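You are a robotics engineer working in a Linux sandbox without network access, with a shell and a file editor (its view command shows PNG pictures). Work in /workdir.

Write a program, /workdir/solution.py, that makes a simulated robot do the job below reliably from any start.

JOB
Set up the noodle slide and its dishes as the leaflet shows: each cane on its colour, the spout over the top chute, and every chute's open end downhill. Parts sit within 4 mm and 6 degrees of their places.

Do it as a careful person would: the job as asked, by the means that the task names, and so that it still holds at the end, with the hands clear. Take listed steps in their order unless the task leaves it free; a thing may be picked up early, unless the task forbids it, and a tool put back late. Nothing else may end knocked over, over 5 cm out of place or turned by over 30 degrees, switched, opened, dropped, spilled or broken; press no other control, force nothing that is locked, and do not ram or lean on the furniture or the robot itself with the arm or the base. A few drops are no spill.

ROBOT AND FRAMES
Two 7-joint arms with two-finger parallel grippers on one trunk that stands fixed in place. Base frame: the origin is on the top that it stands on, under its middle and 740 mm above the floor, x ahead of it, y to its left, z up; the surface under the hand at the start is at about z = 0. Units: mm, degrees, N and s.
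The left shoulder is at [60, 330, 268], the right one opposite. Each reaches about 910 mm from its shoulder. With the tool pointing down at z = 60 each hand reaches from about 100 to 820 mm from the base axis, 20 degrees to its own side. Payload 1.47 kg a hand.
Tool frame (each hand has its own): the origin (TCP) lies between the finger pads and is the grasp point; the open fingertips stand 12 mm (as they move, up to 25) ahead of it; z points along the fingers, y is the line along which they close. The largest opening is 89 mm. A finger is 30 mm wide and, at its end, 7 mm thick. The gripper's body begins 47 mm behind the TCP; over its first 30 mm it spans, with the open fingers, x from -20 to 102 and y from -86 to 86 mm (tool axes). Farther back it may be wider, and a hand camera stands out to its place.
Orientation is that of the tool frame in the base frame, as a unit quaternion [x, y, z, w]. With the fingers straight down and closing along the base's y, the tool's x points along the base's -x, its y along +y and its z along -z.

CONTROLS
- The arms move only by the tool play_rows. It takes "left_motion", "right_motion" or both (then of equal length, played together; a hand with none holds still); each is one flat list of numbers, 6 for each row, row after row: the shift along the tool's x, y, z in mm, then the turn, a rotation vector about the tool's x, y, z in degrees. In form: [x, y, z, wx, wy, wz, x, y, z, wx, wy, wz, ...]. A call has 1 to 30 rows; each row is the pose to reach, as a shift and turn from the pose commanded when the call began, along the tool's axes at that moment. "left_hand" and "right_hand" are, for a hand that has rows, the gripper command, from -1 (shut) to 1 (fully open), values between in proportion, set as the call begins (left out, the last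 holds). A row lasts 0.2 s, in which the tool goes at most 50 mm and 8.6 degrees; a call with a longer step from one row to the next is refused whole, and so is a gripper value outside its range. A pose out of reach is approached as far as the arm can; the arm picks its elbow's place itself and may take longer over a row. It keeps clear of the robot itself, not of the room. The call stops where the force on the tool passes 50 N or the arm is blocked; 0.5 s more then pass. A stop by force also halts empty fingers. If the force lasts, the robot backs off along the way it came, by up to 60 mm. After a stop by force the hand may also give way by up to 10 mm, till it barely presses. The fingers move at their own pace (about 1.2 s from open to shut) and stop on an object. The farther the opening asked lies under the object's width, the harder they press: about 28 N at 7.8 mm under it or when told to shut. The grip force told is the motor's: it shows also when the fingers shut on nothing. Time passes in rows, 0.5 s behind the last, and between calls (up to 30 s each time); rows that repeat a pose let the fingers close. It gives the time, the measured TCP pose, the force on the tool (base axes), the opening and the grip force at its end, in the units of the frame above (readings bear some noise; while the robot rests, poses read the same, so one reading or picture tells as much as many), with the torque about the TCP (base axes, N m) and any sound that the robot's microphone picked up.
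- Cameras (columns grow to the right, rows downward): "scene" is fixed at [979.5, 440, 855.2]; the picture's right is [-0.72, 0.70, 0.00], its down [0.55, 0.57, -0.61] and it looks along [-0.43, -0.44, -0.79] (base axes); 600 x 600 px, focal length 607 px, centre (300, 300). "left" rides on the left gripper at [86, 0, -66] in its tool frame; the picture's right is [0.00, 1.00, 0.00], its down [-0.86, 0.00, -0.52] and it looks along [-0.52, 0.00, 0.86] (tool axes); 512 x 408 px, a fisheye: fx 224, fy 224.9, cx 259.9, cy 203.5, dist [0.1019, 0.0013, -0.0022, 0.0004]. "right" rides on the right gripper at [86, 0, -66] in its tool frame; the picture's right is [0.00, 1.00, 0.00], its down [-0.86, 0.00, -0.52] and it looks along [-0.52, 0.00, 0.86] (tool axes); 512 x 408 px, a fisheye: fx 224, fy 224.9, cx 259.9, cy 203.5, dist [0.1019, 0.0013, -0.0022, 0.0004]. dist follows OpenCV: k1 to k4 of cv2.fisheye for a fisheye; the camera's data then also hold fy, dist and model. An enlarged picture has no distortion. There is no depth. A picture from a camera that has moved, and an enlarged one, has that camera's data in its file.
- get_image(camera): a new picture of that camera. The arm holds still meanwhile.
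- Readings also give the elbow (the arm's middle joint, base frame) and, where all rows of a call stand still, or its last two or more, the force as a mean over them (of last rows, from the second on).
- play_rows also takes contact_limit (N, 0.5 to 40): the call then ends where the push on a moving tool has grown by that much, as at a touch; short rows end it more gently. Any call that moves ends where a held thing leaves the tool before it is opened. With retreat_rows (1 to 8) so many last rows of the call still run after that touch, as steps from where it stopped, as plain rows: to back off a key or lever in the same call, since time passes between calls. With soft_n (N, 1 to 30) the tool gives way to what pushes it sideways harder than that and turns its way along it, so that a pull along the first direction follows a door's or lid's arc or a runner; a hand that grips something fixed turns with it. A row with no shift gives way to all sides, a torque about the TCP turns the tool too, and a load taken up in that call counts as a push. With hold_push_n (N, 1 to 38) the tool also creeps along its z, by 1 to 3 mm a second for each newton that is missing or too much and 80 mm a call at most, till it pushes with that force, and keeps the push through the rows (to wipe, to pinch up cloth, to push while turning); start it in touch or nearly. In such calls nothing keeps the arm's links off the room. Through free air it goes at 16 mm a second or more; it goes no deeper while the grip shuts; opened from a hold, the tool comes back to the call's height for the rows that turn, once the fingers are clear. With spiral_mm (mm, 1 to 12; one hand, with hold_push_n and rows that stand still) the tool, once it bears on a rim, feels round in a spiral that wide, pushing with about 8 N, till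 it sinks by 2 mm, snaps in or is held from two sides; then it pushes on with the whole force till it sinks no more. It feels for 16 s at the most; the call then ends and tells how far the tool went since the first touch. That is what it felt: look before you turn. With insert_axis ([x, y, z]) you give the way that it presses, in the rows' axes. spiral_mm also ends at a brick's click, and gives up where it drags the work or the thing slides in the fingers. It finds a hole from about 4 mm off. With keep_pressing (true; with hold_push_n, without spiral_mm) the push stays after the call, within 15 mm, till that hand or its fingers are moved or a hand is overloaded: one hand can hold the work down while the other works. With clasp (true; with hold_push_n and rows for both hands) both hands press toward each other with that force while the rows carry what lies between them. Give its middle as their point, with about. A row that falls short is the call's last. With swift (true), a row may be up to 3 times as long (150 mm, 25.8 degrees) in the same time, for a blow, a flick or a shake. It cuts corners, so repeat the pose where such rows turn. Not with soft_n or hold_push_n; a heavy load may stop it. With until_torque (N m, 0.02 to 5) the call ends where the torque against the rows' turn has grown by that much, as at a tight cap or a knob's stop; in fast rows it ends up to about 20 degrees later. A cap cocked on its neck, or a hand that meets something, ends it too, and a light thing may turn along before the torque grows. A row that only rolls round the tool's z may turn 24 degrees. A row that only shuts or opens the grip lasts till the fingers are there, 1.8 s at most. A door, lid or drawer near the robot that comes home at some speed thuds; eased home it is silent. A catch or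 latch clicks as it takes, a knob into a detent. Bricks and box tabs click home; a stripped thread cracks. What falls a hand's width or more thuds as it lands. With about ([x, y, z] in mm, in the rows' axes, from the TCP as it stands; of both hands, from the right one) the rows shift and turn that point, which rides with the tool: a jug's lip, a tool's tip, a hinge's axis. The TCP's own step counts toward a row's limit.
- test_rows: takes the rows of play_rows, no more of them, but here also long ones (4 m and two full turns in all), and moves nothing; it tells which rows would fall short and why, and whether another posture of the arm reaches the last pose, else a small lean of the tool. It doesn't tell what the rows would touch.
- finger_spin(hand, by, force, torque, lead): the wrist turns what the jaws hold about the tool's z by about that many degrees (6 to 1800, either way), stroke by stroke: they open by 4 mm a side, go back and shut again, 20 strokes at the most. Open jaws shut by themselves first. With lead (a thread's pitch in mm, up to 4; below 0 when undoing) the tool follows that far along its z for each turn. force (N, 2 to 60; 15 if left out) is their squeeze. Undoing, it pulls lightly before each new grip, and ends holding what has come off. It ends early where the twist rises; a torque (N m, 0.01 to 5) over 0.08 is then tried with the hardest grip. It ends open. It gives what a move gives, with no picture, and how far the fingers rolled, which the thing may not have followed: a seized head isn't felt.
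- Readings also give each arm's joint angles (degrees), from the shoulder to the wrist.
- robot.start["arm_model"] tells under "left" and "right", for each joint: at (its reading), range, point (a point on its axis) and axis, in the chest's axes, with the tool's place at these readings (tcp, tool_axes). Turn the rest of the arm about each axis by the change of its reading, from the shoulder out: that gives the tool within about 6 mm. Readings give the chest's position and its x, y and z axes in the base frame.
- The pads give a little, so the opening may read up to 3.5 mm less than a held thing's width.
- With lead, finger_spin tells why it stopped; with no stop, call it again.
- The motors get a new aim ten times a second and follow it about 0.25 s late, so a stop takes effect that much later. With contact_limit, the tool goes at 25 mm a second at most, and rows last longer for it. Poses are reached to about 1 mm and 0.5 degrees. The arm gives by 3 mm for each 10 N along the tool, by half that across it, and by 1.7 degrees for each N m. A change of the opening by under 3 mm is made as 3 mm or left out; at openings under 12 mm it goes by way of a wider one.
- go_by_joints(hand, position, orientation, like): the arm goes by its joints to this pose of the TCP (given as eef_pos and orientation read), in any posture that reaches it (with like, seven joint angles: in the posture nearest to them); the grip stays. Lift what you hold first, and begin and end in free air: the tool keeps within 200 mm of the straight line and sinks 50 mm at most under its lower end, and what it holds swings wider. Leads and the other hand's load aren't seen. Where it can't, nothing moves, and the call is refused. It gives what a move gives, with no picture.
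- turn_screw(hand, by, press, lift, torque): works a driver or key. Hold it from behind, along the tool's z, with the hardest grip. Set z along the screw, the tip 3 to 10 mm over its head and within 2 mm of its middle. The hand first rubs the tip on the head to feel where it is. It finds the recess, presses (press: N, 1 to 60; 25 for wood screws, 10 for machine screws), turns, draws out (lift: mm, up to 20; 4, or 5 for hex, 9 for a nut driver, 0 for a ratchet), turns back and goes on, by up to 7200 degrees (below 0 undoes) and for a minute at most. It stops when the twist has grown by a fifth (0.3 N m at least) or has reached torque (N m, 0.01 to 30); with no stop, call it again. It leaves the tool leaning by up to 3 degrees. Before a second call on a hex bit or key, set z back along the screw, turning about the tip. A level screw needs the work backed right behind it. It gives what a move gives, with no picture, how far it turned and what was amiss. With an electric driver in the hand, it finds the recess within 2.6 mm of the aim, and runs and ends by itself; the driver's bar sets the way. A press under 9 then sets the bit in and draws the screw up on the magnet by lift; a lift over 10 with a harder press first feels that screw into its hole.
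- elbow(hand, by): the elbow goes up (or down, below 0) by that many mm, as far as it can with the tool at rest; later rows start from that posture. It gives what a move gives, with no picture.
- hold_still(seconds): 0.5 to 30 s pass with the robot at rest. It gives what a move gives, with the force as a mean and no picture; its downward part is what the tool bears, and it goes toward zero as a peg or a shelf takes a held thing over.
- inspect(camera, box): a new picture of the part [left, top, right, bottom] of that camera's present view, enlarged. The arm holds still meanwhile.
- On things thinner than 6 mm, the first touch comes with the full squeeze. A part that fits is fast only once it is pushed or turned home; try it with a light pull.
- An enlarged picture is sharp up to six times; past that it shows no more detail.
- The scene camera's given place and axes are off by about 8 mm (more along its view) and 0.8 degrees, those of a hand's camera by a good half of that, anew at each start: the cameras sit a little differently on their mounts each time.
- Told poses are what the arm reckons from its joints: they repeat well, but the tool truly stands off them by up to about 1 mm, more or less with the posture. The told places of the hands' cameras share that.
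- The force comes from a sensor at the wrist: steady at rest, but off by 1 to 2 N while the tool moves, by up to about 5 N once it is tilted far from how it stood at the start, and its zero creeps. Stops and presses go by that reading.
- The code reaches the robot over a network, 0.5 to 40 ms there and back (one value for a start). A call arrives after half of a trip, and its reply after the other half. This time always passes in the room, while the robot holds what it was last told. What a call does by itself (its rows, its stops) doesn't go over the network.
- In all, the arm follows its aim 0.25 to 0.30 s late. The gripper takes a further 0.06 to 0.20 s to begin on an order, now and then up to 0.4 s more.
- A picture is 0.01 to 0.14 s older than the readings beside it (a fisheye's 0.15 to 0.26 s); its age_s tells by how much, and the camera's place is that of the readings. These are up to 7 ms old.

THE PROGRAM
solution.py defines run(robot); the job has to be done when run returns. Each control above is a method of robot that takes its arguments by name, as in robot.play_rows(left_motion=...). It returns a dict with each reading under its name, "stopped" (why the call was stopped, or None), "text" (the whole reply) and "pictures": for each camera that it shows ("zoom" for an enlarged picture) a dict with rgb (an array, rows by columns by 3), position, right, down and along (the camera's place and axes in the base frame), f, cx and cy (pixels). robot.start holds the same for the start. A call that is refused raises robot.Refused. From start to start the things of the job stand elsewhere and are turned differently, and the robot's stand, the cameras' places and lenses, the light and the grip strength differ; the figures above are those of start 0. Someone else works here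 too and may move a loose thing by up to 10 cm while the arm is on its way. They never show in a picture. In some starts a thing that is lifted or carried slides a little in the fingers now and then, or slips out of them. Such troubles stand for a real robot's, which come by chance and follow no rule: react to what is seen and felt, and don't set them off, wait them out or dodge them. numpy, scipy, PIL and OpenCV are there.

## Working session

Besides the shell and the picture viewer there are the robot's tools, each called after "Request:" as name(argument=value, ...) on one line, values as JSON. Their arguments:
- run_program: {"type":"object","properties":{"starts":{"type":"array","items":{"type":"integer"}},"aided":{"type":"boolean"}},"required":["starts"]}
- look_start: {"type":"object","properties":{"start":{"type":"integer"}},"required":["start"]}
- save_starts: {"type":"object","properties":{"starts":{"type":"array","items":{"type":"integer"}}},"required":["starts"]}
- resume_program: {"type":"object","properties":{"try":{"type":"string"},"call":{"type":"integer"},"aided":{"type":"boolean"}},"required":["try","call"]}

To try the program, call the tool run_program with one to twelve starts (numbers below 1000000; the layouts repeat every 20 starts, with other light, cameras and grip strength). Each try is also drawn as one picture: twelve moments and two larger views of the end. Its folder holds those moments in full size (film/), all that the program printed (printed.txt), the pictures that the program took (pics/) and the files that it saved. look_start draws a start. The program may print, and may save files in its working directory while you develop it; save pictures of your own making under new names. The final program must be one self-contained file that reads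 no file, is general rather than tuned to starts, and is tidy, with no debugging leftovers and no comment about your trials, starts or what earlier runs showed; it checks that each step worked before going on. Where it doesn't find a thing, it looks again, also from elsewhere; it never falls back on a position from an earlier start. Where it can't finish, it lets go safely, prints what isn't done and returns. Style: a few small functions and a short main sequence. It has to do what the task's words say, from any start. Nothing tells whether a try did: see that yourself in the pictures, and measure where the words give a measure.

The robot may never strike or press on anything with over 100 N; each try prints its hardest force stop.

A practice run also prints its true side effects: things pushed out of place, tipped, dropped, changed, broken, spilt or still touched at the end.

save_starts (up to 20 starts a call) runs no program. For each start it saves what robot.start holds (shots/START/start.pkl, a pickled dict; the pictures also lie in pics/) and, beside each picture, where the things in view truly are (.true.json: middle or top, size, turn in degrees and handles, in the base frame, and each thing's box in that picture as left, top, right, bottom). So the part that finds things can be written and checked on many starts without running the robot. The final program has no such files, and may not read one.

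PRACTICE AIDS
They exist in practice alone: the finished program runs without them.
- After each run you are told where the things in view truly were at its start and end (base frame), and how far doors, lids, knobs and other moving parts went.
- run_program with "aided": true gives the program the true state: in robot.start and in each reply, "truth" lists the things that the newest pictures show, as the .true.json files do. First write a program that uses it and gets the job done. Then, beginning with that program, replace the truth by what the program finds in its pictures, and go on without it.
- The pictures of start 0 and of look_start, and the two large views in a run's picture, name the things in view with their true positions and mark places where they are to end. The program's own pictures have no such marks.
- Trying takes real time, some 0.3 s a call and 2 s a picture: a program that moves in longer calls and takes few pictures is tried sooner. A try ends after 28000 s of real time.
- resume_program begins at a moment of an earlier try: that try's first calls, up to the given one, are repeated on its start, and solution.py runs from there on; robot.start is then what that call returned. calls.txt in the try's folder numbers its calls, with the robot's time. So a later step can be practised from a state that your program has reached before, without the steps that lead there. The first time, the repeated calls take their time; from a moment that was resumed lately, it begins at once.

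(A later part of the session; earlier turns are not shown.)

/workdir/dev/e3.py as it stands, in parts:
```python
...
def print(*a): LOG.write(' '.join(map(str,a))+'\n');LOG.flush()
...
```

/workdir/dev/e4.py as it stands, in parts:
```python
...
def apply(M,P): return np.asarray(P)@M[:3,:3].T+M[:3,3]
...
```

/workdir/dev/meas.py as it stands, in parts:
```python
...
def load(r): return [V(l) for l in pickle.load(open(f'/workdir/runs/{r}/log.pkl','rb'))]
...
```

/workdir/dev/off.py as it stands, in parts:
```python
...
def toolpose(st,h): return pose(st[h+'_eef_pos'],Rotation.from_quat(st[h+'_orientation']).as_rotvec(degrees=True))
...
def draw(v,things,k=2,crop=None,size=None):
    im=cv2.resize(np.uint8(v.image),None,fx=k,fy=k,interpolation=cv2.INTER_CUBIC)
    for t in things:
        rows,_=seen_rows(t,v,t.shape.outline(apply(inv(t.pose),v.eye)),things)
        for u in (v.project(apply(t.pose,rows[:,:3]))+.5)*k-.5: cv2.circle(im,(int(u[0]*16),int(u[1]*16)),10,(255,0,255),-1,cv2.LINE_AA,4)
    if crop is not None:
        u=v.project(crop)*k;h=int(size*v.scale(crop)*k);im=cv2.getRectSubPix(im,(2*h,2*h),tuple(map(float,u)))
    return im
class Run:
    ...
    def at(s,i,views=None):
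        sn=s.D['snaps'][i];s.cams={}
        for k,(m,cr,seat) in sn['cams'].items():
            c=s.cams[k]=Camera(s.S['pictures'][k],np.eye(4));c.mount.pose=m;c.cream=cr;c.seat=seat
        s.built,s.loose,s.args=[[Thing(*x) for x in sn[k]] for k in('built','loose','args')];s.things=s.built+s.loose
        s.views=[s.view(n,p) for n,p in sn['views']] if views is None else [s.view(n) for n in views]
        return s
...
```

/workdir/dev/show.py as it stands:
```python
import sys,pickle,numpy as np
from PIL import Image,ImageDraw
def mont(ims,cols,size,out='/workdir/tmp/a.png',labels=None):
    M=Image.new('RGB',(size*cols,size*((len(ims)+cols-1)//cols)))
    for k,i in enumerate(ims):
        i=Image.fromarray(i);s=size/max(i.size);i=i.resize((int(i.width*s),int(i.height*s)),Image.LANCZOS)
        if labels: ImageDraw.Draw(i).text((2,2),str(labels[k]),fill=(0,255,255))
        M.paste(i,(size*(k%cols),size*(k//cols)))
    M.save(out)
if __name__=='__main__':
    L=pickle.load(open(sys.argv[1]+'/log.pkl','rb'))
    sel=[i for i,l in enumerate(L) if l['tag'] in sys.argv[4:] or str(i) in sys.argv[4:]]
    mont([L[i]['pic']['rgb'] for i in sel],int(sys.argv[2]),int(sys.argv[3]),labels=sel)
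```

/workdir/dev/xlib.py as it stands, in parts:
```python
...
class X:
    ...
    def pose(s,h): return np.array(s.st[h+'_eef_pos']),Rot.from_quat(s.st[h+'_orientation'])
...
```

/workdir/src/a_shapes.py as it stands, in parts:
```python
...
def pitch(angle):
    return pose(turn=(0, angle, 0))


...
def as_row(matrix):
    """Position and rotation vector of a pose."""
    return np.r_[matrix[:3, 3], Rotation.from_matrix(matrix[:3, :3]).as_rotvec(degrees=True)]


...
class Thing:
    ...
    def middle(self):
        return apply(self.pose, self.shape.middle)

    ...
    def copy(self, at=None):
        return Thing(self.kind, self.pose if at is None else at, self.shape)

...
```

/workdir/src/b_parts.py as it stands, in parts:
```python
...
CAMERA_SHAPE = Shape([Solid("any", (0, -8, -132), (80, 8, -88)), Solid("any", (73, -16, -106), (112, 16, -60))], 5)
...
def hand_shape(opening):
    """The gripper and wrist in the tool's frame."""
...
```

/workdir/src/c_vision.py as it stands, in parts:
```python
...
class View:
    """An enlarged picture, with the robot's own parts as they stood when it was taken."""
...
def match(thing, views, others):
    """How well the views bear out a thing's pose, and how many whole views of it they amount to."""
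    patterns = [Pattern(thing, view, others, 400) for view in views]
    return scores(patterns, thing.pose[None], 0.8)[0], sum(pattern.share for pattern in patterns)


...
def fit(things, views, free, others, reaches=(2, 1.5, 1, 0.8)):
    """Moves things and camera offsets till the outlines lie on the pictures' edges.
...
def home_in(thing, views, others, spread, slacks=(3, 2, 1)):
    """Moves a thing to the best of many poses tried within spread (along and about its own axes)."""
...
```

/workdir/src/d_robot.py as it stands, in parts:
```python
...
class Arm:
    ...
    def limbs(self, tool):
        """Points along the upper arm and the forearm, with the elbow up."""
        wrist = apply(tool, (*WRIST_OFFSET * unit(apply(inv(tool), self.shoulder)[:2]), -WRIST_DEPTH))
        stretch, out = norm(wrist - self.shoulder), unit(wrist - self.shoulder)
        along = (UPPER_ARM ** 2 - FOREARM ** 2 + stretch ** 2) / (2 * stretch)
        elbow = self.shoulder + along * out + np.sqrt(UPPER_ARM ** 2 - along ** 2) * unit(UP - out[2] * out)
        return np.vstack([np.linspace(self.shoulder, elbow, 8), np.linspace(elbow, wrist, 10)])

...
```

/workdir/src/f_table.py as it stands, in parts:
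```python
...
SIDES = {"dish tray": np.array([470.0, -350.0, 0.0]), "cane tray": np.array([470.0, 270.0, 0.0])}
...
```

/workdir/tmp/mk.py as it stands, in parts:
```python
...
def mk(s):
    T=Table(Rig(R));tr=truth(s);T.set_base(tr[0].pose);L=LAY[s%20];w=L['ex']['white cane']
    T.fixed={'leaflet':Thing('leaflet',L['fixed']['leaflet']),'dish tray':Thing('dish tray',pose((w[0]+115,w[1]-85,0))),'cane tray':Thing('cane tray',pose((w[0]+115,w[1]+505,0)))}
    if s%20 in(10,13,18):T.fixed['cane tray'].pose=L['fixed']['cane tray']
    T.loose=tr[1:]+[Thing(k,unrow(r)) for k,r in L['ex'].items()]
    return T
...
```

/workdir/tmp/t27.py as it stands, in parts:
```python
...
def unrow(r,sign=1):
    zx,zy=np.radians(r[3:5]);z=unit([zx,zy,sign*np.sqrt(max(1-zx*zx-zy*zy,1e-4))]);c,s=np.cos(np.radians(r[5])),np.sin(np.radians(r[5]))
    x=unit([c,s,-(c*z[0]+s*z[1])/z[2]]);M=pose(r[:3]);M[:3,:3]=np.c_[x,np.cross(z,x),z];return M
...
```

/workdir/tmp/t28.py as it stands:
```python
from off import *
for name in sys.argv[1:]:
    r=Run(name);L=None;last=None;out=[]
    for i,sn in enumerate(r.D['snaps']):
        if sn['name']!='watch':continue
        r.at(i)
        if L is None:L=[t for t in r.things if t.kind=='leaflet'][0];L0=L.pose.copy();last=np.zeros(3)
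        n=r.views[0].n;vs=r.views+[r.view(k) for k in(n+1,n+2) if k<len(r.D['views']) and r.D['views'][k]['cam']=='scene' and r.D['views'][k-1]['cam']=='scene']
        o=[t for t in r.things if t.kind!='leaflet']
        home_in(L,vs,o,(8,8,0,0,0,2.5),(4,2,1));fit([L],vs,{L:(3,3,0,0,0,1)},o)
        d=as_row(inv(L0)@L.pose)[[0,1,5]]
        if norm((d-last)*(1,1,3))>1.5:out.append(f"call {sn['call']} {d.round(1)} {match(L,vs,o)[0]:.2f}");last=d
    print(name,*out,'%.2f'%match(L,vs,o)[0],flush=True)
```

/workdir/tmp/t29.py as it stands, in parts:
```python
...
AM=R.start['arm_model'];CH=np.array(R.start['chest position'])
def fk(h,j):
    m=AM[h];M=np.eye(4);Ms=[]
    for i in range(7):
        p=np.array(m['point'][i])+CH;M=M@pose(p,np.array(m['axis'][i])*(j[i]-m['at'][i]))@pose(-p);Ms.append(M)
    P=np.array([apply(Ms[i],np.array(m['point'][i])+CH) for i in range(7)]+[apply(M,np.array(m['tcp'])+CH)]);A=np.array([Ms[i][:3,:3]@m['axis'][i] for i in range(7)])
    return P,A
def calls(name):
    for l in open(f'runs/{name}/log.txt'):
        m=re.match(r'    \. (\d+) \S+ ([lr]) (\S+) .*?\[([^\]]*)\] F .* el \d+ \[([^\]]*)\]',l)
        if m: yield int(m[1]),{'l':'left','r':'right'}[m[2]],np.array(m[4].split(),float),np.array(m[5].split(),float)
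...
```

View /workdir/tmp/a.png

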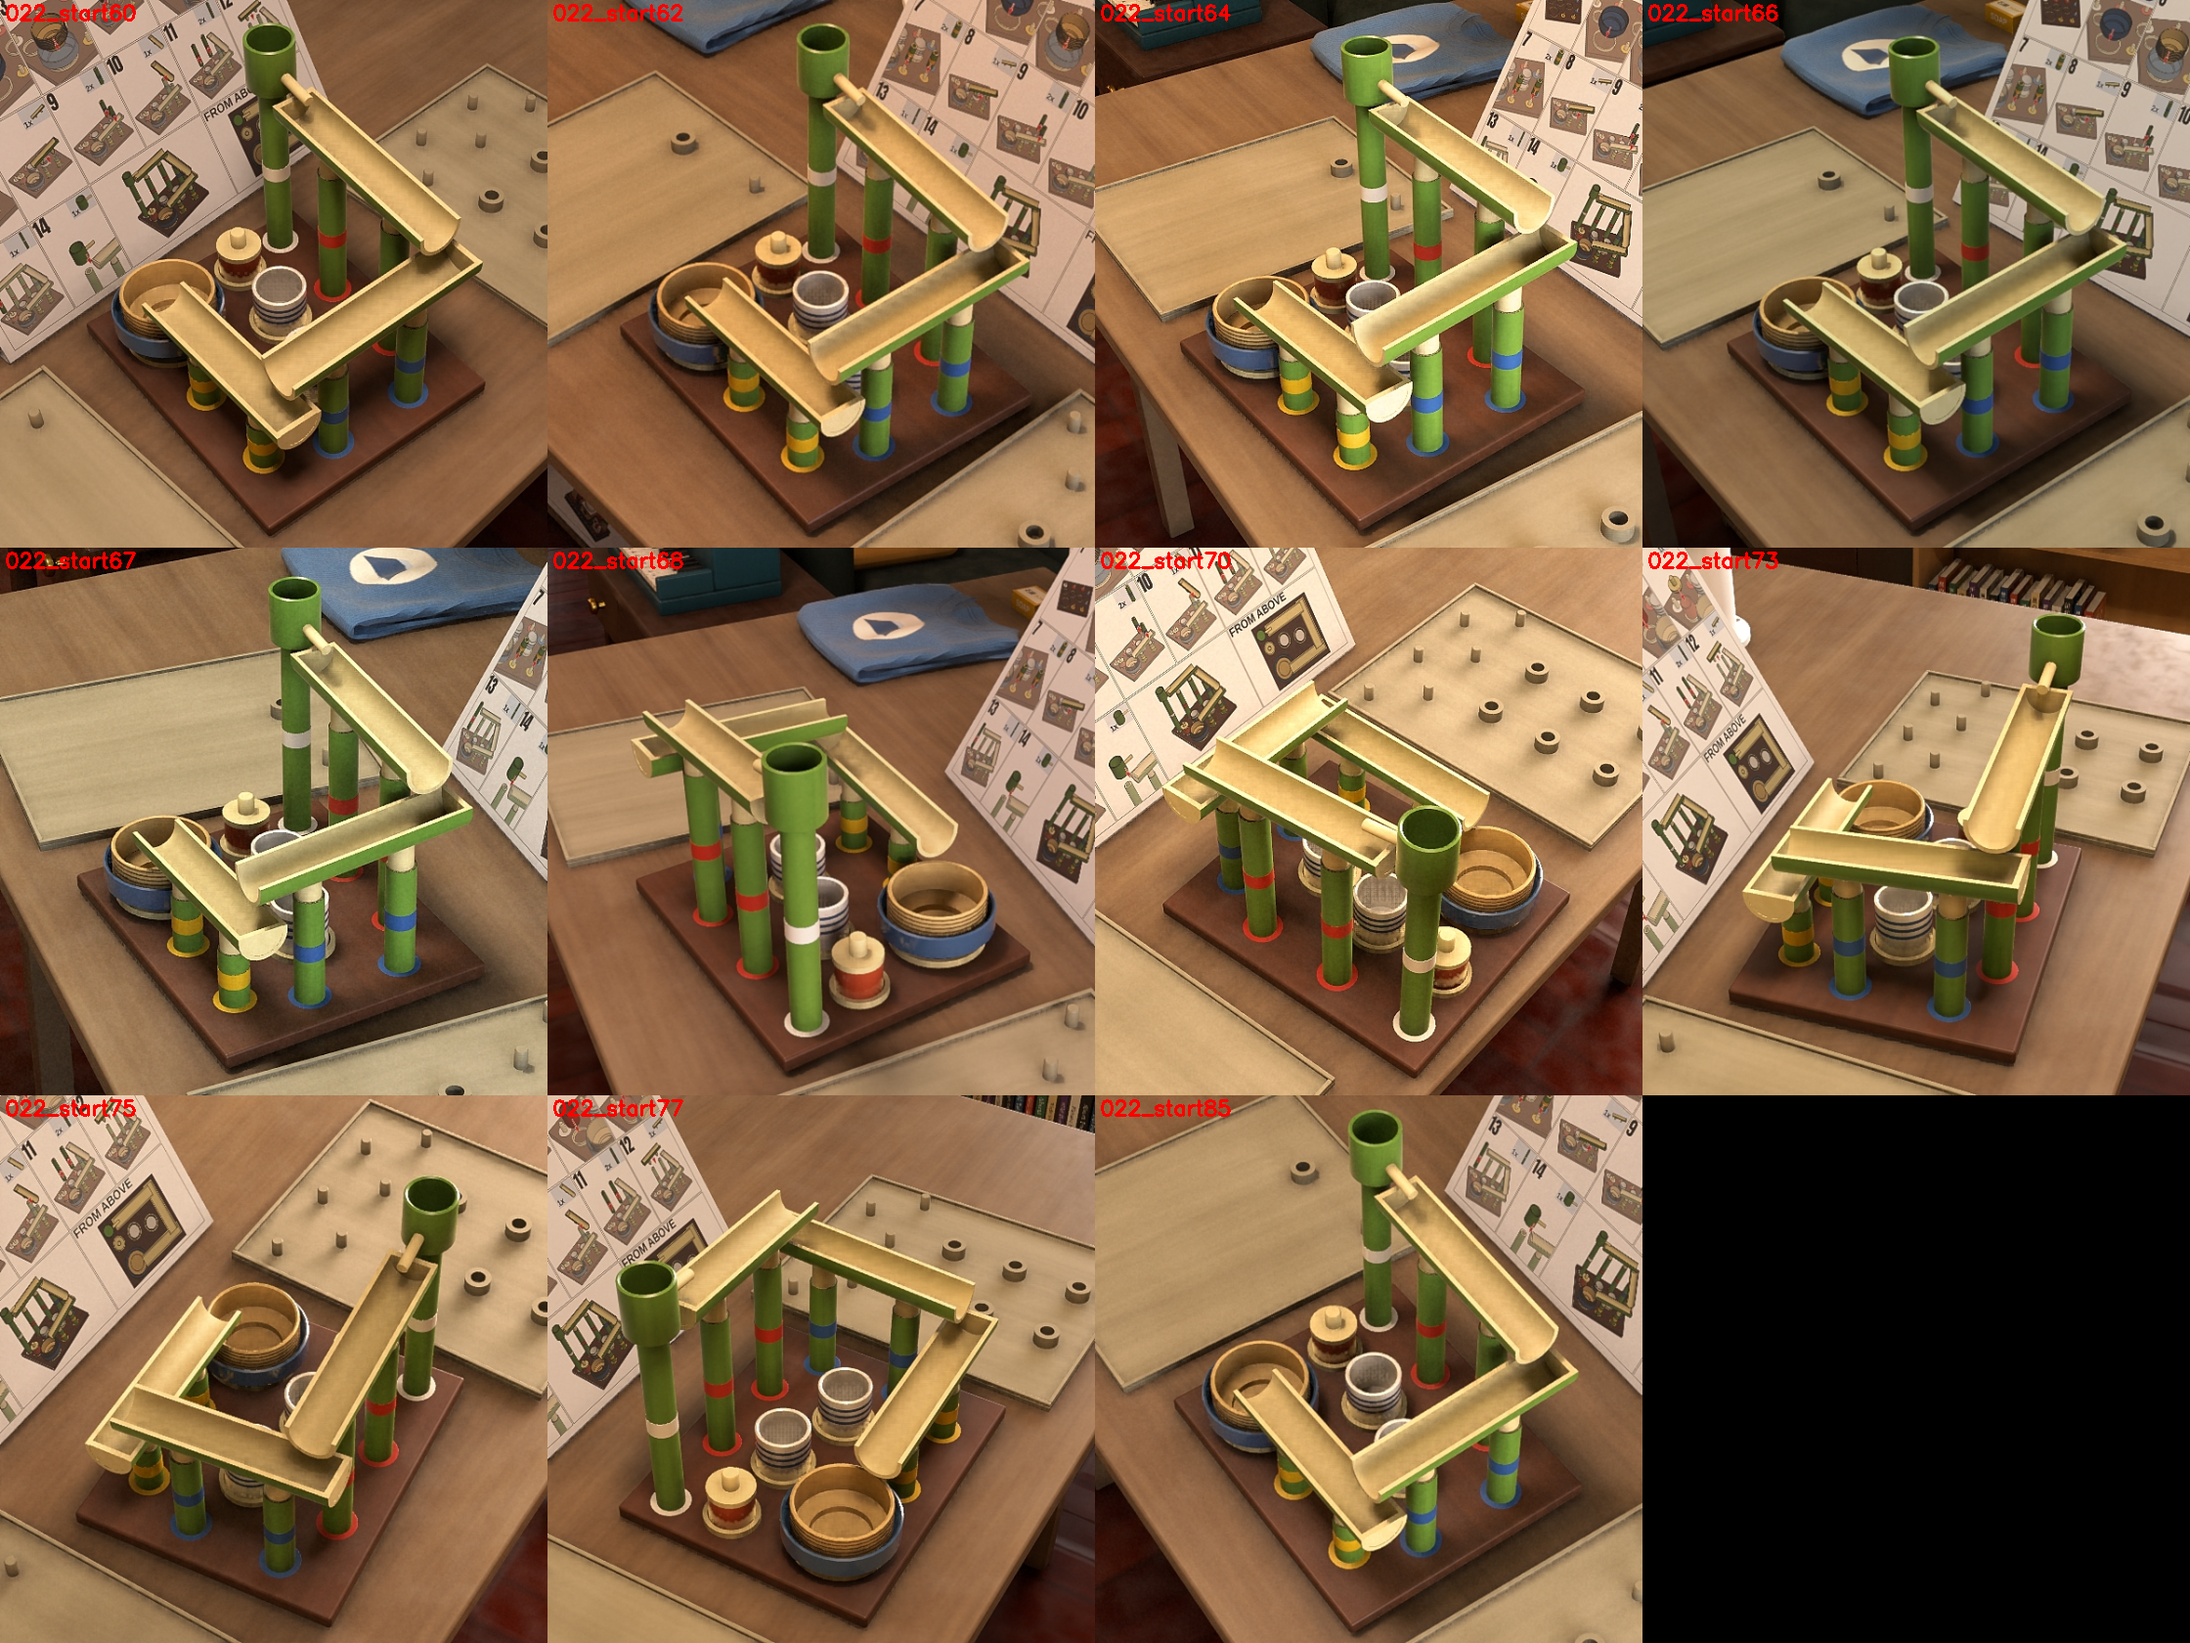

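```bash
cd /workdir && ./py - <<'E'
__name__='x'
exec(open('tmp/t29.py').read())
print(AM['right']['point'],AM['right']['range'])
for s in range(20):
    T=mk(s);L=T.fixed['leaflet'];c=apply(L.pose@pitch(60),[(-300,210,0),(-300,-210,0)]);o=[]
    for arm,p in zip(T.rig.arms.values(),c):
        d=p-arm.shoulder;o+=[arm.name[0],round(np.hypot(*d[:2])),round(np.degrees(np.arctan2(d[0],-arm.side*d[1])))]
    print(s,T.base.middle[:2].round(),L.pose[:2,3].round(),c.round().tolist(),*o,[T.fixed[k].pose[:2,3].round() for k in SIDES])
for name in('022_start70','022_start73'):
    print(name,[(n,h[0],int(j[0])) for n,h,p,j in calls(name) if j[0]<-36])
E
./py tmp/t28.py 022_start70 022_start73
```

```text
[[60.0, -330.0, 0.0], [60.0, -330.0, 0.0], [-8.7, -452.7, 257.1], [30.3, -426.1, 280.2], [302.4, -205.3, 302.9], [302.4, -205.3, 302.9], [359.3, -154.8, 206.0]] [[-175.0, 175.0], [-116.0, 118.0], [-175.0, 175.0], [-3.0, 181.0], [-175.0, 175.0], [-95.0, 178.0], [-175.0, 175.0]]
0 [533. -40.] [362.   3.] [[205.0, 208.0, 261.0], [219.0, -212.0, 261.0]] l 190 50 r 198 53 [array([ 555., -315.]), array([555., 275.])]
1 [598. -27.] [365.  -7.] [[227.0, 211.0, 261.0], [202.0, -208.0, 261.0]] l 205 55 r 187 49 [array([ 554., -314.]), array([554., 276.])]
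2 [538. -10.] [355.   3.] [[213.0, 219.0, 261.0], [197.0, -201.0, 261.0]] l 189 54 r 188 47 [array([ 548., -310.]), array([548., 280.])]
3 [570. -16.] [350.  11.] [[193.0, 215.0, 261.0], [207.0, -204.0, 261.0]] l 175 49 r 193 49 [array([ 555., -314.]), array([555., 276.])]
4 [592. -64.] [364. -73.] [[209.0, 133.0, 261.0], [220.0, -287.0, 261.0]] l 247 37 r 166 75 [array([ 553., -366.]), array([553., 224.])]
5 [569. -20.] [346. -25.] [[194.0, 184.0, 261.0], [197.0, -236.0, 261.0]] l 198 43 r 167 55 [array([ 555., -313.]), array([555., 277.])]
6 [558. -15.] [337. -16.] [[170.0, 181.0, 261.0], [205.0, -238.0, 261.0]] l 185 36 r 172 58 [array([ 555., -313.]), array([555., 277.])]
7 [577. -67.] [337. -43.] [[190.0, 169.0, 261.0], [183.0, -251.0, 261.0]] l 207 39 r 147 57 [array([ 556., -362.]), array([556., 228.])]
8 [549. -22.] [345.  11.] [[209.0, 230.0, 261.0], [182.0, -189.0, 261.0]] l 179 56 r 187 41 [array([ 565., -315.]), array([565., 275.])]
9 [566. -59.] [354. -77.] [[205.0, 134.0, 261.0], [203.0, -286.0, 261.0]] l 244 36 r 150 73 [array([ 550., -361.]), array([550., 229.])]
10 [555. -34.] [313.  56.] [[153.0, 259.0, 261.0], [172.0, -160.0, 261.0]] l 117 53 r 203 33 [array([ 491., -318.]), array([513., 284.])]
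11 [614. -20.] [356. -21.] [[213.0, 194.0, 261.0], [199.0, -225.0, 261.0]] l 205 49 r 174 53 [array([ 555., -314.]), array([555., 276.])]
12 [558. -19.] [360. -18.] [[221.0, 199.0, 261.0], [200.0, -220.0, 261.0]] l 207 51 r 178 52 [array([ 555., -314.]), array([555., 276.])]
13 [508. -73.] [298. -81.] [[159.0, 137.0, 261.0], [137.0, -283.0, 261.0]] l 217 27 r 90 58 [array([ 505., -364.]), array([498., 219.])]
14 [586. -13.] [351.  15.] [[183.0, 211.0, 261.0], [220.0, -208.0, 261.0]] l 171 46 r 202 53 [array([ 555., -314.]), array([555., 276.])]
15 [552. -19.] [362. -25.] [[222.0, 192.0, 261.0], [203.0, -228.0, 261.0]] l 213 49 r 175 54 [array([ 555., -313.]), array([555., 277.])]
16 [550. -20.] [362. -36.] [[208.0, 170.0, 261.0], [217.0, -250.0, 261.0]] l 217 43 r 176 63 [array([ 539., -301.]), array([539., 289.])]
17 [572. -14.] [366.   6.] [[215.0, 215.0, 261.0], [217.0, -205.0, 261.0]] l 193 53 r 201 51 [array([ 562., -326.]), array([562., 264.])]
18 [547. -68.] [310. -62.] [[162.0, 150.0, 261.0], [157.0, -270.0, 261.0]] l 207 30 r 114 58 [array([ 505., -366.]), array([551., 223.])]
19 [ 582. -125.] [ 346. -175.] [[177.0, 21.0, 261.0], [216.0, -398.0, 261.0]] l 331 21 r 170 113 [array([ 554., -414.]), array([554., 176.])]
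022_start70 [(59, 'r', -63), (61, 'r', -48), (68, 'r', -37), (71, 'r', -37), (97, 'l', -38), (104, 'l', -45)]
022_start73 [(58, 'r', -64), (60, 'r', -49), (67, 'r', -51), (68, 'r', -47), (70, 'r', -48), (71, 'r', -45), (633, 'r', -50), (634, 'r', -47), (636, 'r', -48), (637, 'r', -45), (669, 'r', -51), (670, 'r', -47), (672, 'r', -48), (673, 'r', -45), (705, 'r', -50), (706, 'r', -47), (708, 'r', -48), (709, 'r', -45), (741, 'r', -50), (742, 'r', -47), (744, 'r', -48), (745, 'r', -45), (786, 'r', -52), (788, 'r', -58), (789, 'r', -42), (803, 'r', -41), (813, 'r', -43), (814, 'r', -63), (815, 'r', -63), (818, 'r', -63), (819, 'r', -64), (820, 'r', -64), (821, 'r', -54), (824, 'r', -52)]
022_start70 call 133 [  7.7 -22.    0.4] 0.81 call 170 [  7.8 -31.    0.4] 0.97 0.96
022_start73 call 105 [18.  -3.1  5. ] 0.94 call 649 [13.5 -2.8  4.1] 0.94 call 685 [12.7 -4.1  4.1] 0.94 call 757 [11.4 -8.3  4.1] 0.94 call 800 [14.9 -8.2  5.1] 0.95 call 828 [17.  -8.4  5.7] 0.97 0.97
```

```bash
cd /workdir && ./py - <<'E'
__name__='x'
exec(open('tmp/t29.py').read())
for n,h,p,j in calls('022_start70'):
    if h=='left' and n<172: print(n,p[:3].round(),j.astype(int),end=' | ')
import glob
fs=sorted(glob.glob('runs/022_start73/film/*'));print(fs)
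ims=[cv2.imread(f) for f in (fs[0],fs[1],fs[-1],fs[-2])];print([i.shape for i in ims])
cv2.imwrite('tmp/a.png',np.vstack([np.hstack([cv2.resize(i,(900,675)) for i in ims[k:k+2]]) for k in(0,2)]))
E
```

```text
1 [350. 344. 340.] [   1  -36   -3  130   -1   85 -134] | 2 [330. 520. 360.] [ -28  -28   -5  121   -2   86 -127] | 8 [354. 415. 358.] [ -14  -32   -1  125    0   87 -129] | 9 [408. 178. 353.] [  32  -17   -7  114    0   84 -131] | 10 [454. -28. 349.] [  33   13    8   80    1   87 -135] | 12 [473.  19. 340.] [  28    1    4   99   11   72 -118] | 13 [498.  85. 325.] [ 41  -9 -20 118  27  56 -96] | 14 [519. 142. 313.] [ 35 -10 -27 125  47  54 -80] | 16 [542.  36. 326.] [ 40   2 -11 104   9  55   2] | 17 [557. -46. 335.] [ 50  26 -12  66  -7  81  55] | 19 [471. 170. 344.] [ 31 -12  -5 112  -8  74 -11] | 20 [394. 358. 353.] [ -3 -30   0 125  -1  81 -76] | 21 [330. 521. 360.] [ -32  -28   -2  121    0   86 -129] | 36 [391. 344. 334.] [   8   -7  -14  106    5  106 -135] | 37 [442. 193. 312.] [ -12   21   21   83   19  118 -147] | 39 [381. 370. 338.] [ -10  -10    0  108    4  104 -133] | 40 [330. 520. 360.] [ -28  -28   -5  121   -2   86 -127] | 84 [341. 466. 357.] [ -24  -30   -3  124    1   88 -133] | 85 [375. 301. 345.] [   4  -33   -7  129   10   82 -148] | 87 [387. 331. 339.] [  -2  -33   -9  131   15   79 -130] | 88 [409. 384. 329.] [ -6 -30 -17 132  23  74 -98] | 89 [428. 429. 320.] [ -7 -23 -25 131  32  72 -71] | 91 [506. 282. 332.] [  4 -13   2 116  -1  67   8] | 92 [565. 171. 341.] [ 38  21 -13  72 -18  98  58] | 94 [495. 235. 336.] [ 32  -3 -12 103 -13  84  22] | 95 [395. 326. 328.] [ -3 -29  -1 128   8  79 -46] | 96 [297. 417. 321.] [ -22  -35  -17  134   17   94 -112] | 97 [212. 494. 316.] [ -38  -20  -27  126   16  111 -163] | 99 [268. 436. 329.] [ -26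  -34  -18  131   15  100 -112] | 100 [336. 366. 346.] [-12 -34  -5 128  11  92 -52] | 103 [374. 425. 332.] [ -13  -17  -18  118   19   95 -111] | 104 [408. 475. 319.] [ -45    1    2  105   30  105 -163] | 106 [466. 410. 333.] [ -11   -3  -13  105   24   93 -103] | 107 [516. 353. 344.] [ -5   0  -5  98  15  87 -50] | 110 [433. 418. 331.] [  -6   -8  -21  111   22   93 -107] | 111 [350. 482. 318.] [ -18   -6  -29  113   26  105 -164] | 113 [398. 424. 332.] [ -14  -13  -15  115   21   94 -107] | 114 [446. 367. 345.] [ -3 -13  -9 112  12  86 -50] | 117 [382. 378. 332.] [  -3  -19  -19  120   19   93 -114] | 118 [333. 386. 323.] [  -5  -22  -26  125   21  100 -163] | 120 [398. 323. 333.] [  -1  -18  -13  120   22   92 -106] | 121 [454. 269. 341.] [ 12 -11 -14 110  17  87 -54] | 124 [468. 297. 333.] [  12   -5  -22  108   25   91 -113] | 125 [479. 321. 326.] [ -25    0    8  104   32   96 -162] | 127 [543. 261. 334.] [ -16    8   12   92   25   90 -101] | 128 [597. 209. 340.] [-10  20  18  75  15  90 -47] | 131 [490. 333. 348.] [-13  -4   6 102  12  88 -85] | 132 [330. 520. 360.] [ -32  -28   -2  121    0   86 -129] | []Traceback (most recent call last):
  File "<stdin>", line 7, in <module>
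IndexError: list index out of range
```

View /workdir/tmp/a.png

```text
The path /workdir/tmp/a.png does not exist. Please provide a valid path.
```

```bash
cd /workdir && ls runs/022_start73 | head -20; ls shots/13 shots/13/pics; ./lq 022_start70 132 172 | cut -c1-230 | head -50; ./py - <<'E'
import cv2,numpy as np,glob
ims=[cv2.resize(cv2.imread(glob.glob(f'shots/{s}/pics/*scene.png')[0]),(900,900),interpolation=cv2.INTER_CUBIC) for s in(13,10)]
cv2.imwrite('tmp/a.png',np.hstack(ims))
E
```

```text
calls.txt
film.png
log.txt
log00.pkl
log01.pkl
log02.pkl
log03.pkl
log04.pkl
log05.pkl
log06.pkl
printed.txt
solution.py
shots/13:
pics
start.pkl

shots/13/pics:
000_left.json
000_left.png
000_left.true.json
000_right.json
000_right.png
000_right.true.json
000_scene.json
000_scene.png
000_scene.true.json
 = base s33 v42 moved [-0.02, -0.02, 0.0] 0.74
>> advance s34 call 135 <basin 
 PLAN right <basin [587.5 -251.9 5.6 -0 0.3 -89.2] > w 6/28 seatc 0 src [545.6 -268.9 48.6 0 -0.3 -67.6] roll 255 dst [587.4 13.3 59 -0 -0 -69.1] roll 282
 = pin_down s37-38 <basin [587.1 -252.6 7.1 0.6 0.5 -86.4] > v45,v46 3 -> 0.74
 = pin_down s39-40 <basin [588 -251.4 6.1 -0.3 -0.1 -86.9] > v47 3 -> 0.74
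 = align s41-42 <basin [631.3 26.1 33.9 0.3 -0.5 -90.1] > v48,v49 3 -> 0.76
 = align s43-44 <basin [628.8 31.4 31.6 0.3 -0.2 -88.7] > v50,v51 6 -> 0.78
 = sink True
 = align s47-48 <basin [629.8 30.2 15.9 0.1 -0.2 -92.2] > v52,v53 -> 0.76
 + <basin [629.8 30.2 15.9 0.1 -0.2 -92.2] > BUILT [-0.7 0 -0.1 0.1 0.1 -0]
 = base s49 v54 moved [-0.43, -0.14, -0.06] 0.71 0.76
>> advance s50 call 172 <basket 
 PLAN right <basket [618.1 -398.5 6.2 -0.1 0.5 -96.9] > w 80/89 seatc 0 src [618 -398.1 54.8 0.1 -0.5 -72.6] roll 246 dst [630.2 29.6 67.7 -0 -0 162.2] roll 50
```

View /workdir/tmp/a.png

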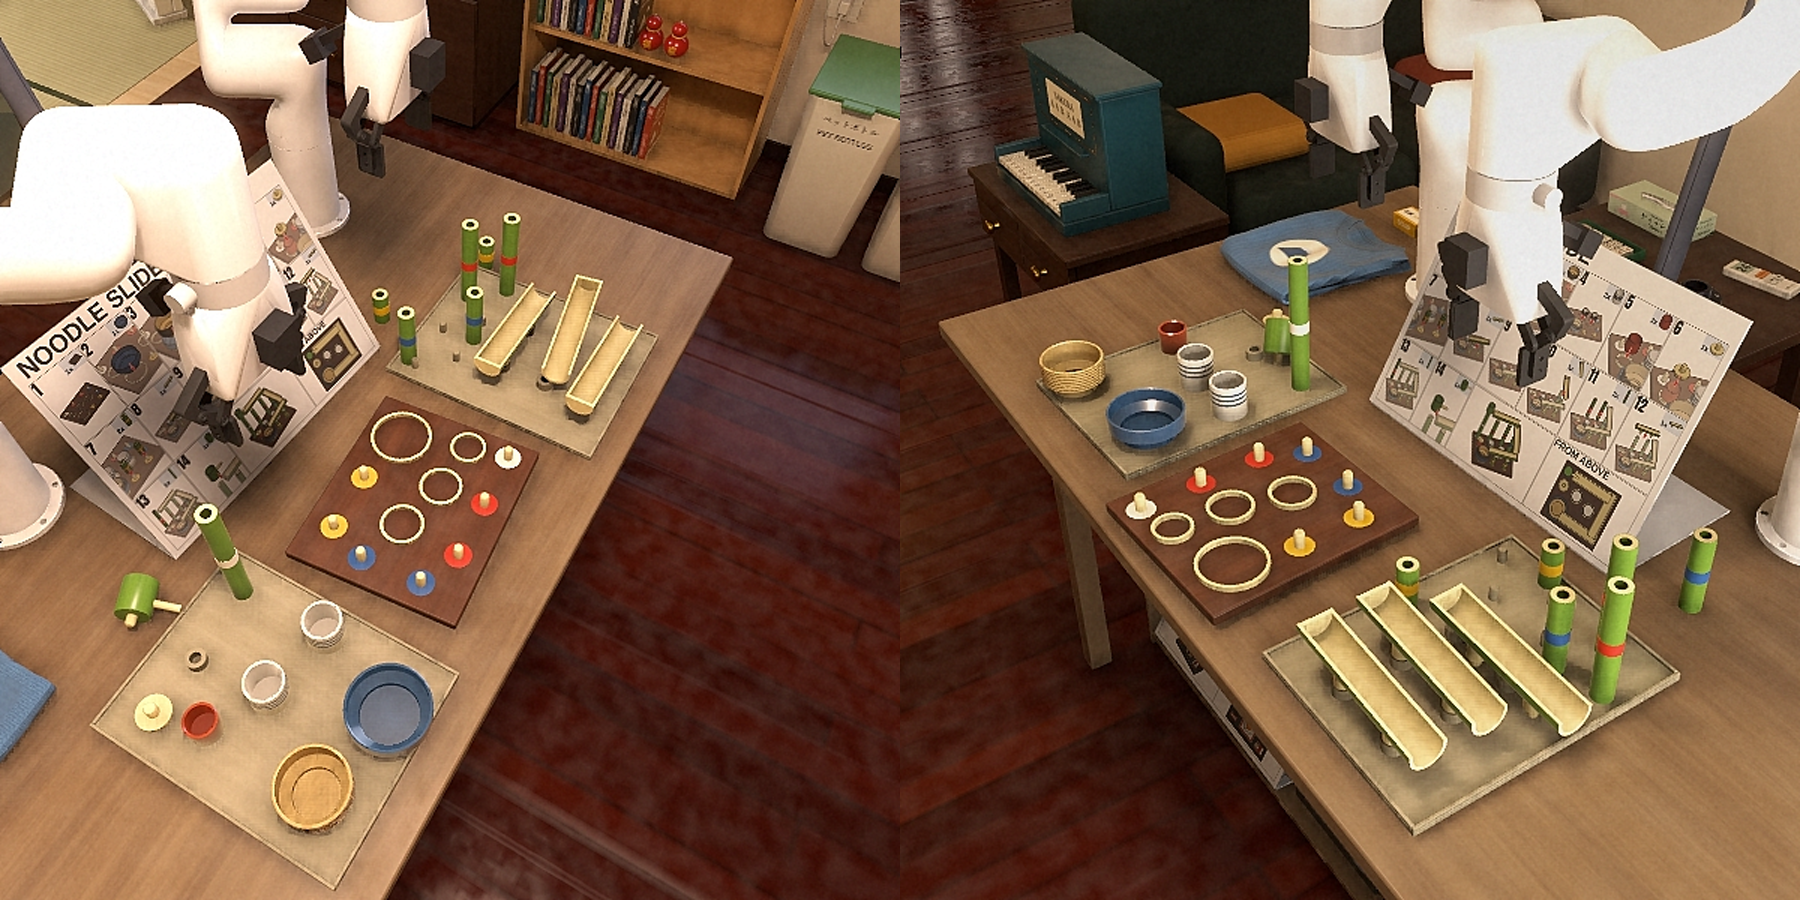

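Request:
save_starts(starts=[70,73])

```text
shots/70: start.pkl, pics/000_scene.true.json, pics/000_right.true.json, pics/000_left.true.json
shots/73: start.pkl, pics/000_scene.true.json, pics/000_right.true.json, pics/000_left.true.json
```

```bash
cd /workdir && cat dev/off.py | head -60; cat py; ls runs | tail -30; df -h /workdir | tail -1
```

```text
import pickle,json,time,glob,sys
for f in sorted(glob.glob('/workdir/src/*.py')): exec(compile(open(f).read(),f,'exec'))
from show import mont
np.set_printoptions(precision=2,suppress=True,linewidth=170)
def toolpose(st,h): return pose(st[h+'_eef_pos'],Rotation.from_quat(st[h+'_orientation']).as_rotvec(degrees=True))
def truth(s):
    seen={}
    for c in ['scene','left','right']:
        for t in json.load(open(f'/workdir/shots/{s%20}/pics/000_{c}.true.json'))['things']: seen[(t['name'],tuple(t['centre']))]=t
    out=[]
    for t in seen.values():
        k=t['name'].replace(' banded','');k=k if 'cane' in k else k.split()[-1]
        out.append(Thing(k,pose((*t['centre'][:2],t['foot_top_z'][0]),(0,0,t['yaw']))))
    return out
def loadviews(run):
    L=pickle.load(open(f'/workdir/runs/{run}/log.pkl','rb'));S=pickle.load(open('/workdir/shots/0/start.pkl','rb'));C={k:Camera(p,np.eye(4)) for k,p in S['pictures'].items()};M={k:C[k].mount for k in('left','right','scene')};Vs=[]
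    for l in L:
        v=View(l['pic'],C[l['cam']],[Thing('hand',toolpose(l['st'],h),hand_shape(round(l['st'][h+'_gripper_width']))) for h in('left','right')]+[Thing('camera',toolpose(l['st'],h),CAMERA_SHAPE) for h in('left','right') if h!=l['cam']])
        v.cam,v.tag,v.rgb=l['cam'],l['tag'],l['pic']['rgb'];Vs.append(v)
    return Vs,M
def draw(v,things,k=2,crop=None,size=None):
    im=cv2.resize(np.uint8(v.image),None,fx=k,fy=k,interpolation=cv2.INTER_CUBIC)
    for t in things:
        rows,_=seen_rows(t,v,t.shape.outline(apply(inv(t.pose),v.eye)),things)
        for u in (v.project(apply(t.pose,rows[:,:3]))+.5)*k-.5: cv2.circle(im,(int(u[0]*16),int(u[1]*16)),10,(255,0,255),-1,cv2.LINE_AA,4)
    if crop is not None:
        u=v.project(crop)*k;h=int(size*v.scale(crop)*k);im=cv2.getRectSubPix(im,(2*h,2*h),tuple(map(float,u)))
    return im
class Run:
    def __init__(s,name):
        s.D=pickle.loads(b''.join(open(f,'rb').read() for f in sorted(glob.glob(f'/workdir/runs/{name}/log*.pkl'))));s.S=pickle.load(open('/workdir/shots/0/start.pkl','rb'))
    def at(s,i,views=None):
        sn=s.D['snaps'][i];s.cams={}
        for k,(m,cr,seat) in sn['cams'].items():
            c=s.cams[k]=Camera(s.S['pictures'][k],np.eye(4));c.mount.pose=m;c.cream=cr;c.seat=seat
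        s.built,s.loose,s.args=[[Thing(*x) for x in sn[k]] for k in('built','loose','args')];s.things=s.built+s.loose
        s.views=[s.view(n,p) for n,p in sn['views']] if views is None else [s.view(n) for n in views]
        return s
    def view(s,n,p=None):
        d=s.D['views'][n];pic={**d['pic'],'rgb':cv2.imdecode(d['pic']['rgb'],1)}
        v=View(pic,s.cams[d['cam']],[Thing(k,q,hand_shape(round(o)) if k=='hand' else CAMERA_SHAPE) for k,q,o in d['parts']]);v.n=n;v.rgb=pic['rgb'];v.cam=d['cam']
        if p is not None:v.offset.pose=inv(v.pose)@p
        return v
    def table(s):
        class R: start=s.S
        T=Table(Rig(R));T.rig.cameras=s.cams
        for t in s.things:
            if t.kind=='base':T.set_base(t.pose)
            elif t.kind=='leaflet' or 'tray' in t.kind:T.fixed[t.kind]=t
            else:T.add(t)
        return T
Table.recheck=lambda *a:None
def rw(M): return np.r_[M[:3,3],np.degrees(np.arcsin(M[:2,2].clip(-1,1)))].round()
def pstr(p,T):
    cl=cloud_of(t for t in T.things if t is not p.thing)
    return f'{p.thing.kind} {p.arm.name} w{p.grasp.width}/{p.grasp.opening} c{p.grasp.cost:.1f} {rw(p.source)} r{p.arm.roll(p.source):.0f} -> {rw(p.target)} r{p.arm.roll(p.target):.0f} seat c{p.seat.cost} lean {p.seat.lean:.0f} '+' '.join('e%.1f c%.1f'%(effort(p.arm,x),crowding(p.arm,x,p.grasp,cl)) for x in(p.source,p.target))
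#!/bin/bash
rm -f /workdir/tmp/a.png
PYTHONPATH=$PYTHONPATH:/workdir/dev OMP_NUM_THREADS=1 OPENBLAS_NUM_THREADS=1 exec python3 "$@"
020_start44
020_start45
020_start46
020_start47
020_start48
020_start49
021_start50
021_start51
021_start52
021_start53
021_start54
021_start55
021_start56
021_start57
021_start58
021_start59
021_start61
021_start65
022_start60
022_start62
022_start63
022_start64
022_start66
022_start67
022_start68
022_start70
022_start73
022_start75
022_start77
022_start85
/dev/vda        252G  3.0G   79G   4% /
```

```bash
cd /workdir && ./py - <<'E'
from off import *
ims=[]
for s in(70,73):
    r=Run(f'022_start{s}');i=[i for i,sn in enumerate(r.D['snaps']) if sn['name']=='watch'][0];r.at(i)
    L=[t for t in r.things if t.kind=='leaflet'][0];L0=L.pose.copy()
    S=pickle.load(open(f'shots/{s}/start.pkl','rb'))
    parts=[Thing('hand',toolpose(S,h),sh) for h in('left','right') for sh in(hand_shape(88),CAMERA_SHAPE)]
    v=View(S['pictures']['scene'],r.cams['scene'],parts)
    ims.append(draw(v,[L],2)[:800])
    home_in(L,[v],[],(8,8,0,0,0,2.5),(4,2,1));fit([L],[v],{L:(9,9,0,0,0,2)},[],(4,3,2,2))
    print(s,as_row(inv(L0)@L.pose),match(L,[v],[]),S['left_joint angles'],S['right_joint angles'])
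cv2.imwrite('tmp/a.png',np.hstack(ims)[:,:,::-1])
E
```

```text
70 [-1.46 -1.4   0.   -0.    0.    1.12] (np.float64(0.9274912677703688), np.float64(0.7886435331230284)) [44.8, -18.2, -8.3, 121.3, -2.6, 76.7, -142.5] [76.9, -37.7, -46.8, 129.4, -27.0, 79.6, -138.1]
73 [-4.18 -1.68  0.   -0.    0.   -1.8 ] (np.float64(0.9002408857815862), np.float64(0.8625)) [61.1, -27.7, -23.0, 119.6, -10.7, 86.4, -138.8] [61.8, -28.5, -24.6, 126.6, -11.6, 79.9, -138.0]
```

View /workdir/tmp/a.png

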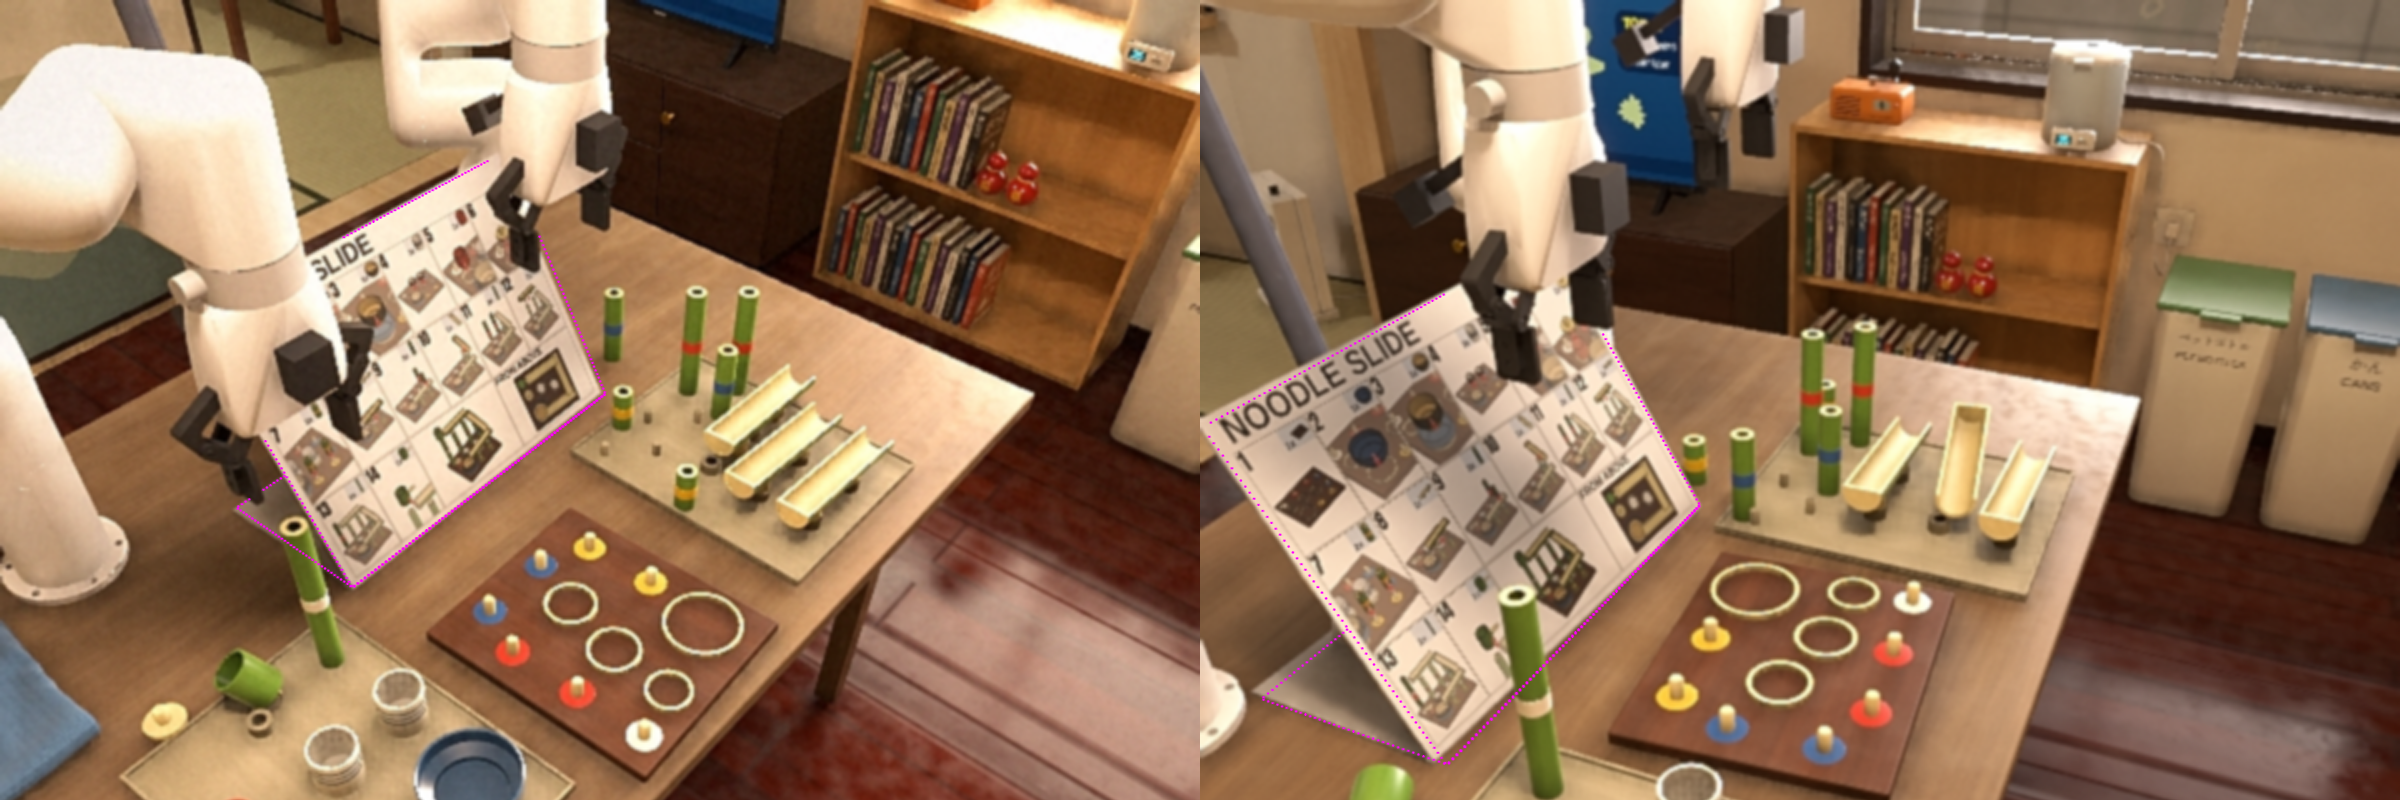

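```bash
cd /workdir && cat tmp/t30.py; cat dev/mkresume.py; ./py - <<'E'
__name__='x'
exec(open('tmp/t29.py').read())
T=mk(0)
import os
for name in sorted(os.listdir('runs')):
    if name[:3] not in('022',):continue
    prev={}
    for n,h,p,j in calls(name):
        P,A=fk(h,j);a=T.rig.arms[h];M=unrow(p,-1);e=a.limbs(M)[7]
        if e[2]-P[3][2]>70 and prev.get(h,(0,0,0,0))[3]<=70: print(name,h,'from',prev[h][0],prev[h][1].round(),prev[h][2].astype(int),'to',n,p.round(),j.astype(int),round(e[2]-P[3][2]))
        prev[h]=(n,p,j,e[2]-P[3][2])
E
```

```text
__name__='x';exec(open('tmp/t29.py').read())
T=mk(0);n=0;H=Counter()
for d in sorted(glob.glob('runs/022_*')):
    name=d[5:];out=[];K=KDTree(leaf(name).points)
    for c,h,p,j in calls(name):
        P,A=fk(h,j);S,E,W=P[1],P[3],P[5];o=unit(W-S);e=unit(E-S-(E-S)@o*o);u=unit(UP-o[2]*o);sw=angle_between(e,u);H[int(sw//15*15)]+=1
        if sw>50:out.append((c,h[0],round(sw),round(E[2]),round(K.query(np.linspace(S,E,20))[0].min())))
    print(name,len(out),out[:1],max(out,key=lambda o:o[2]) if out else '')
print(sorted(H.items()))
# mkresume.py RUN SNAP -> solution.py that starts from the knowledge at that snap
from off import *
import base64,os
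ALL={}
for a in sys.argv[1:]:
    name,i,*hint=a.split(':');r=Run(name);sn=r.D['snaps'][int(i)];s=int(name.split('start')[1].split('_')[0])
    S=r.D.get('start') or pickle.load(open(f'/workdir/shots/{s}/start.pkl','rb'))
    S={k:v for k,v in S.items() if k not in('truth','text')};S['pictures']={k:{**p,'rgb':p['rgb'][:,:,:0]} for k,p in S['pictures'].items()}
    t=[float(l.split()[1]) for l in open(f'/workdir/runs/{name}/calls.txt') if l.split()[0]==str(sn['call'])][0]
    ALL[t]=S,sn,[np.array([*map(float,h.split(',')),0]) for h in hint];print(name,'call',sn['call'],t)
open('/workdir/tmp/resume.py','w').write('''

import base64 as _b64
_ALL=_pk.loads(_b64.b64decode(%r))
_ri=Rig.__init__
def _rinit(self,robot):
    global _S,_SN,_H
    _S,_SN,_H=_ALL[min(_ALL,key=lambda t:abs(t-robot.start['t']))]
    class R: start={**_S,**robot.start,'pictures':_S['pictures']}
    _ri(self,R);self.robot=robot
    for k,(m,cr,seat) in _SN['cams'].items():
        c=self.cameras[k];c.mount.pose=m;c.cream=cr;c.seat=seat
Rig.__init__=_rinit
def _survey(T):
    _G['table']=T;_G['stack']=[]
    for k,p in _SN['built']+_SN['loose']:
        t=Thing(k,p)
        if k=='base':T.set_base(p)
        elif k=='leaflet' or 'tray' in k:T.fixed[k]=t
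        else:T.add(t)
    T.hints=_H
Table.survey=_survey
'''%base64.b64encode(pickle.dumps(ALL)))
os.system('/workdir/build tmp/resume.py')
022_start64 left from 715 [ 518.  233.  119.   31.  -20. -102.] [  98  -35 -104  142 -103    5  -11] to 716 [ 517.  232.   96.   31.  -20. -102.] [ 101  -42 -106  141 -112   10   -6] 76
022_start64 left from 726 [ 495.  244.  101.   26.  -17. -101.] [  96  -26 -104  148  -80    2  -32] to 729 [ 494.  244.  261.   27.  -16. -101.] [ 72 -50 -59 144 -51  40 -52] 80
022_start73 right from 813 [519. -63. 287.  50. -10. 114.] [-43 -42  74 137 -35  12 -59] to 814 [563.  46. 277.  54. -11. 168.] [-63 -52  96 115 -43  20 -72] 83
022_start77 right from 639 [ 416. -354.   93.  -41.  -10.  -58.] [ 47  41 -53 106  13  93  33] to 640 [ 473. -385.  106.  -38.  -25. -117.] [ 55  67 -70  92  20  98 102] 102/workdir/src/d_robot.py:61: RuntimeWarning: invalid value encountered in sqrt
  elbow = self.shoulder + along * out + np.sqrt(UPPER_ARM ** 2 - along ** 2) * unit(UP - out[2] * out)
```

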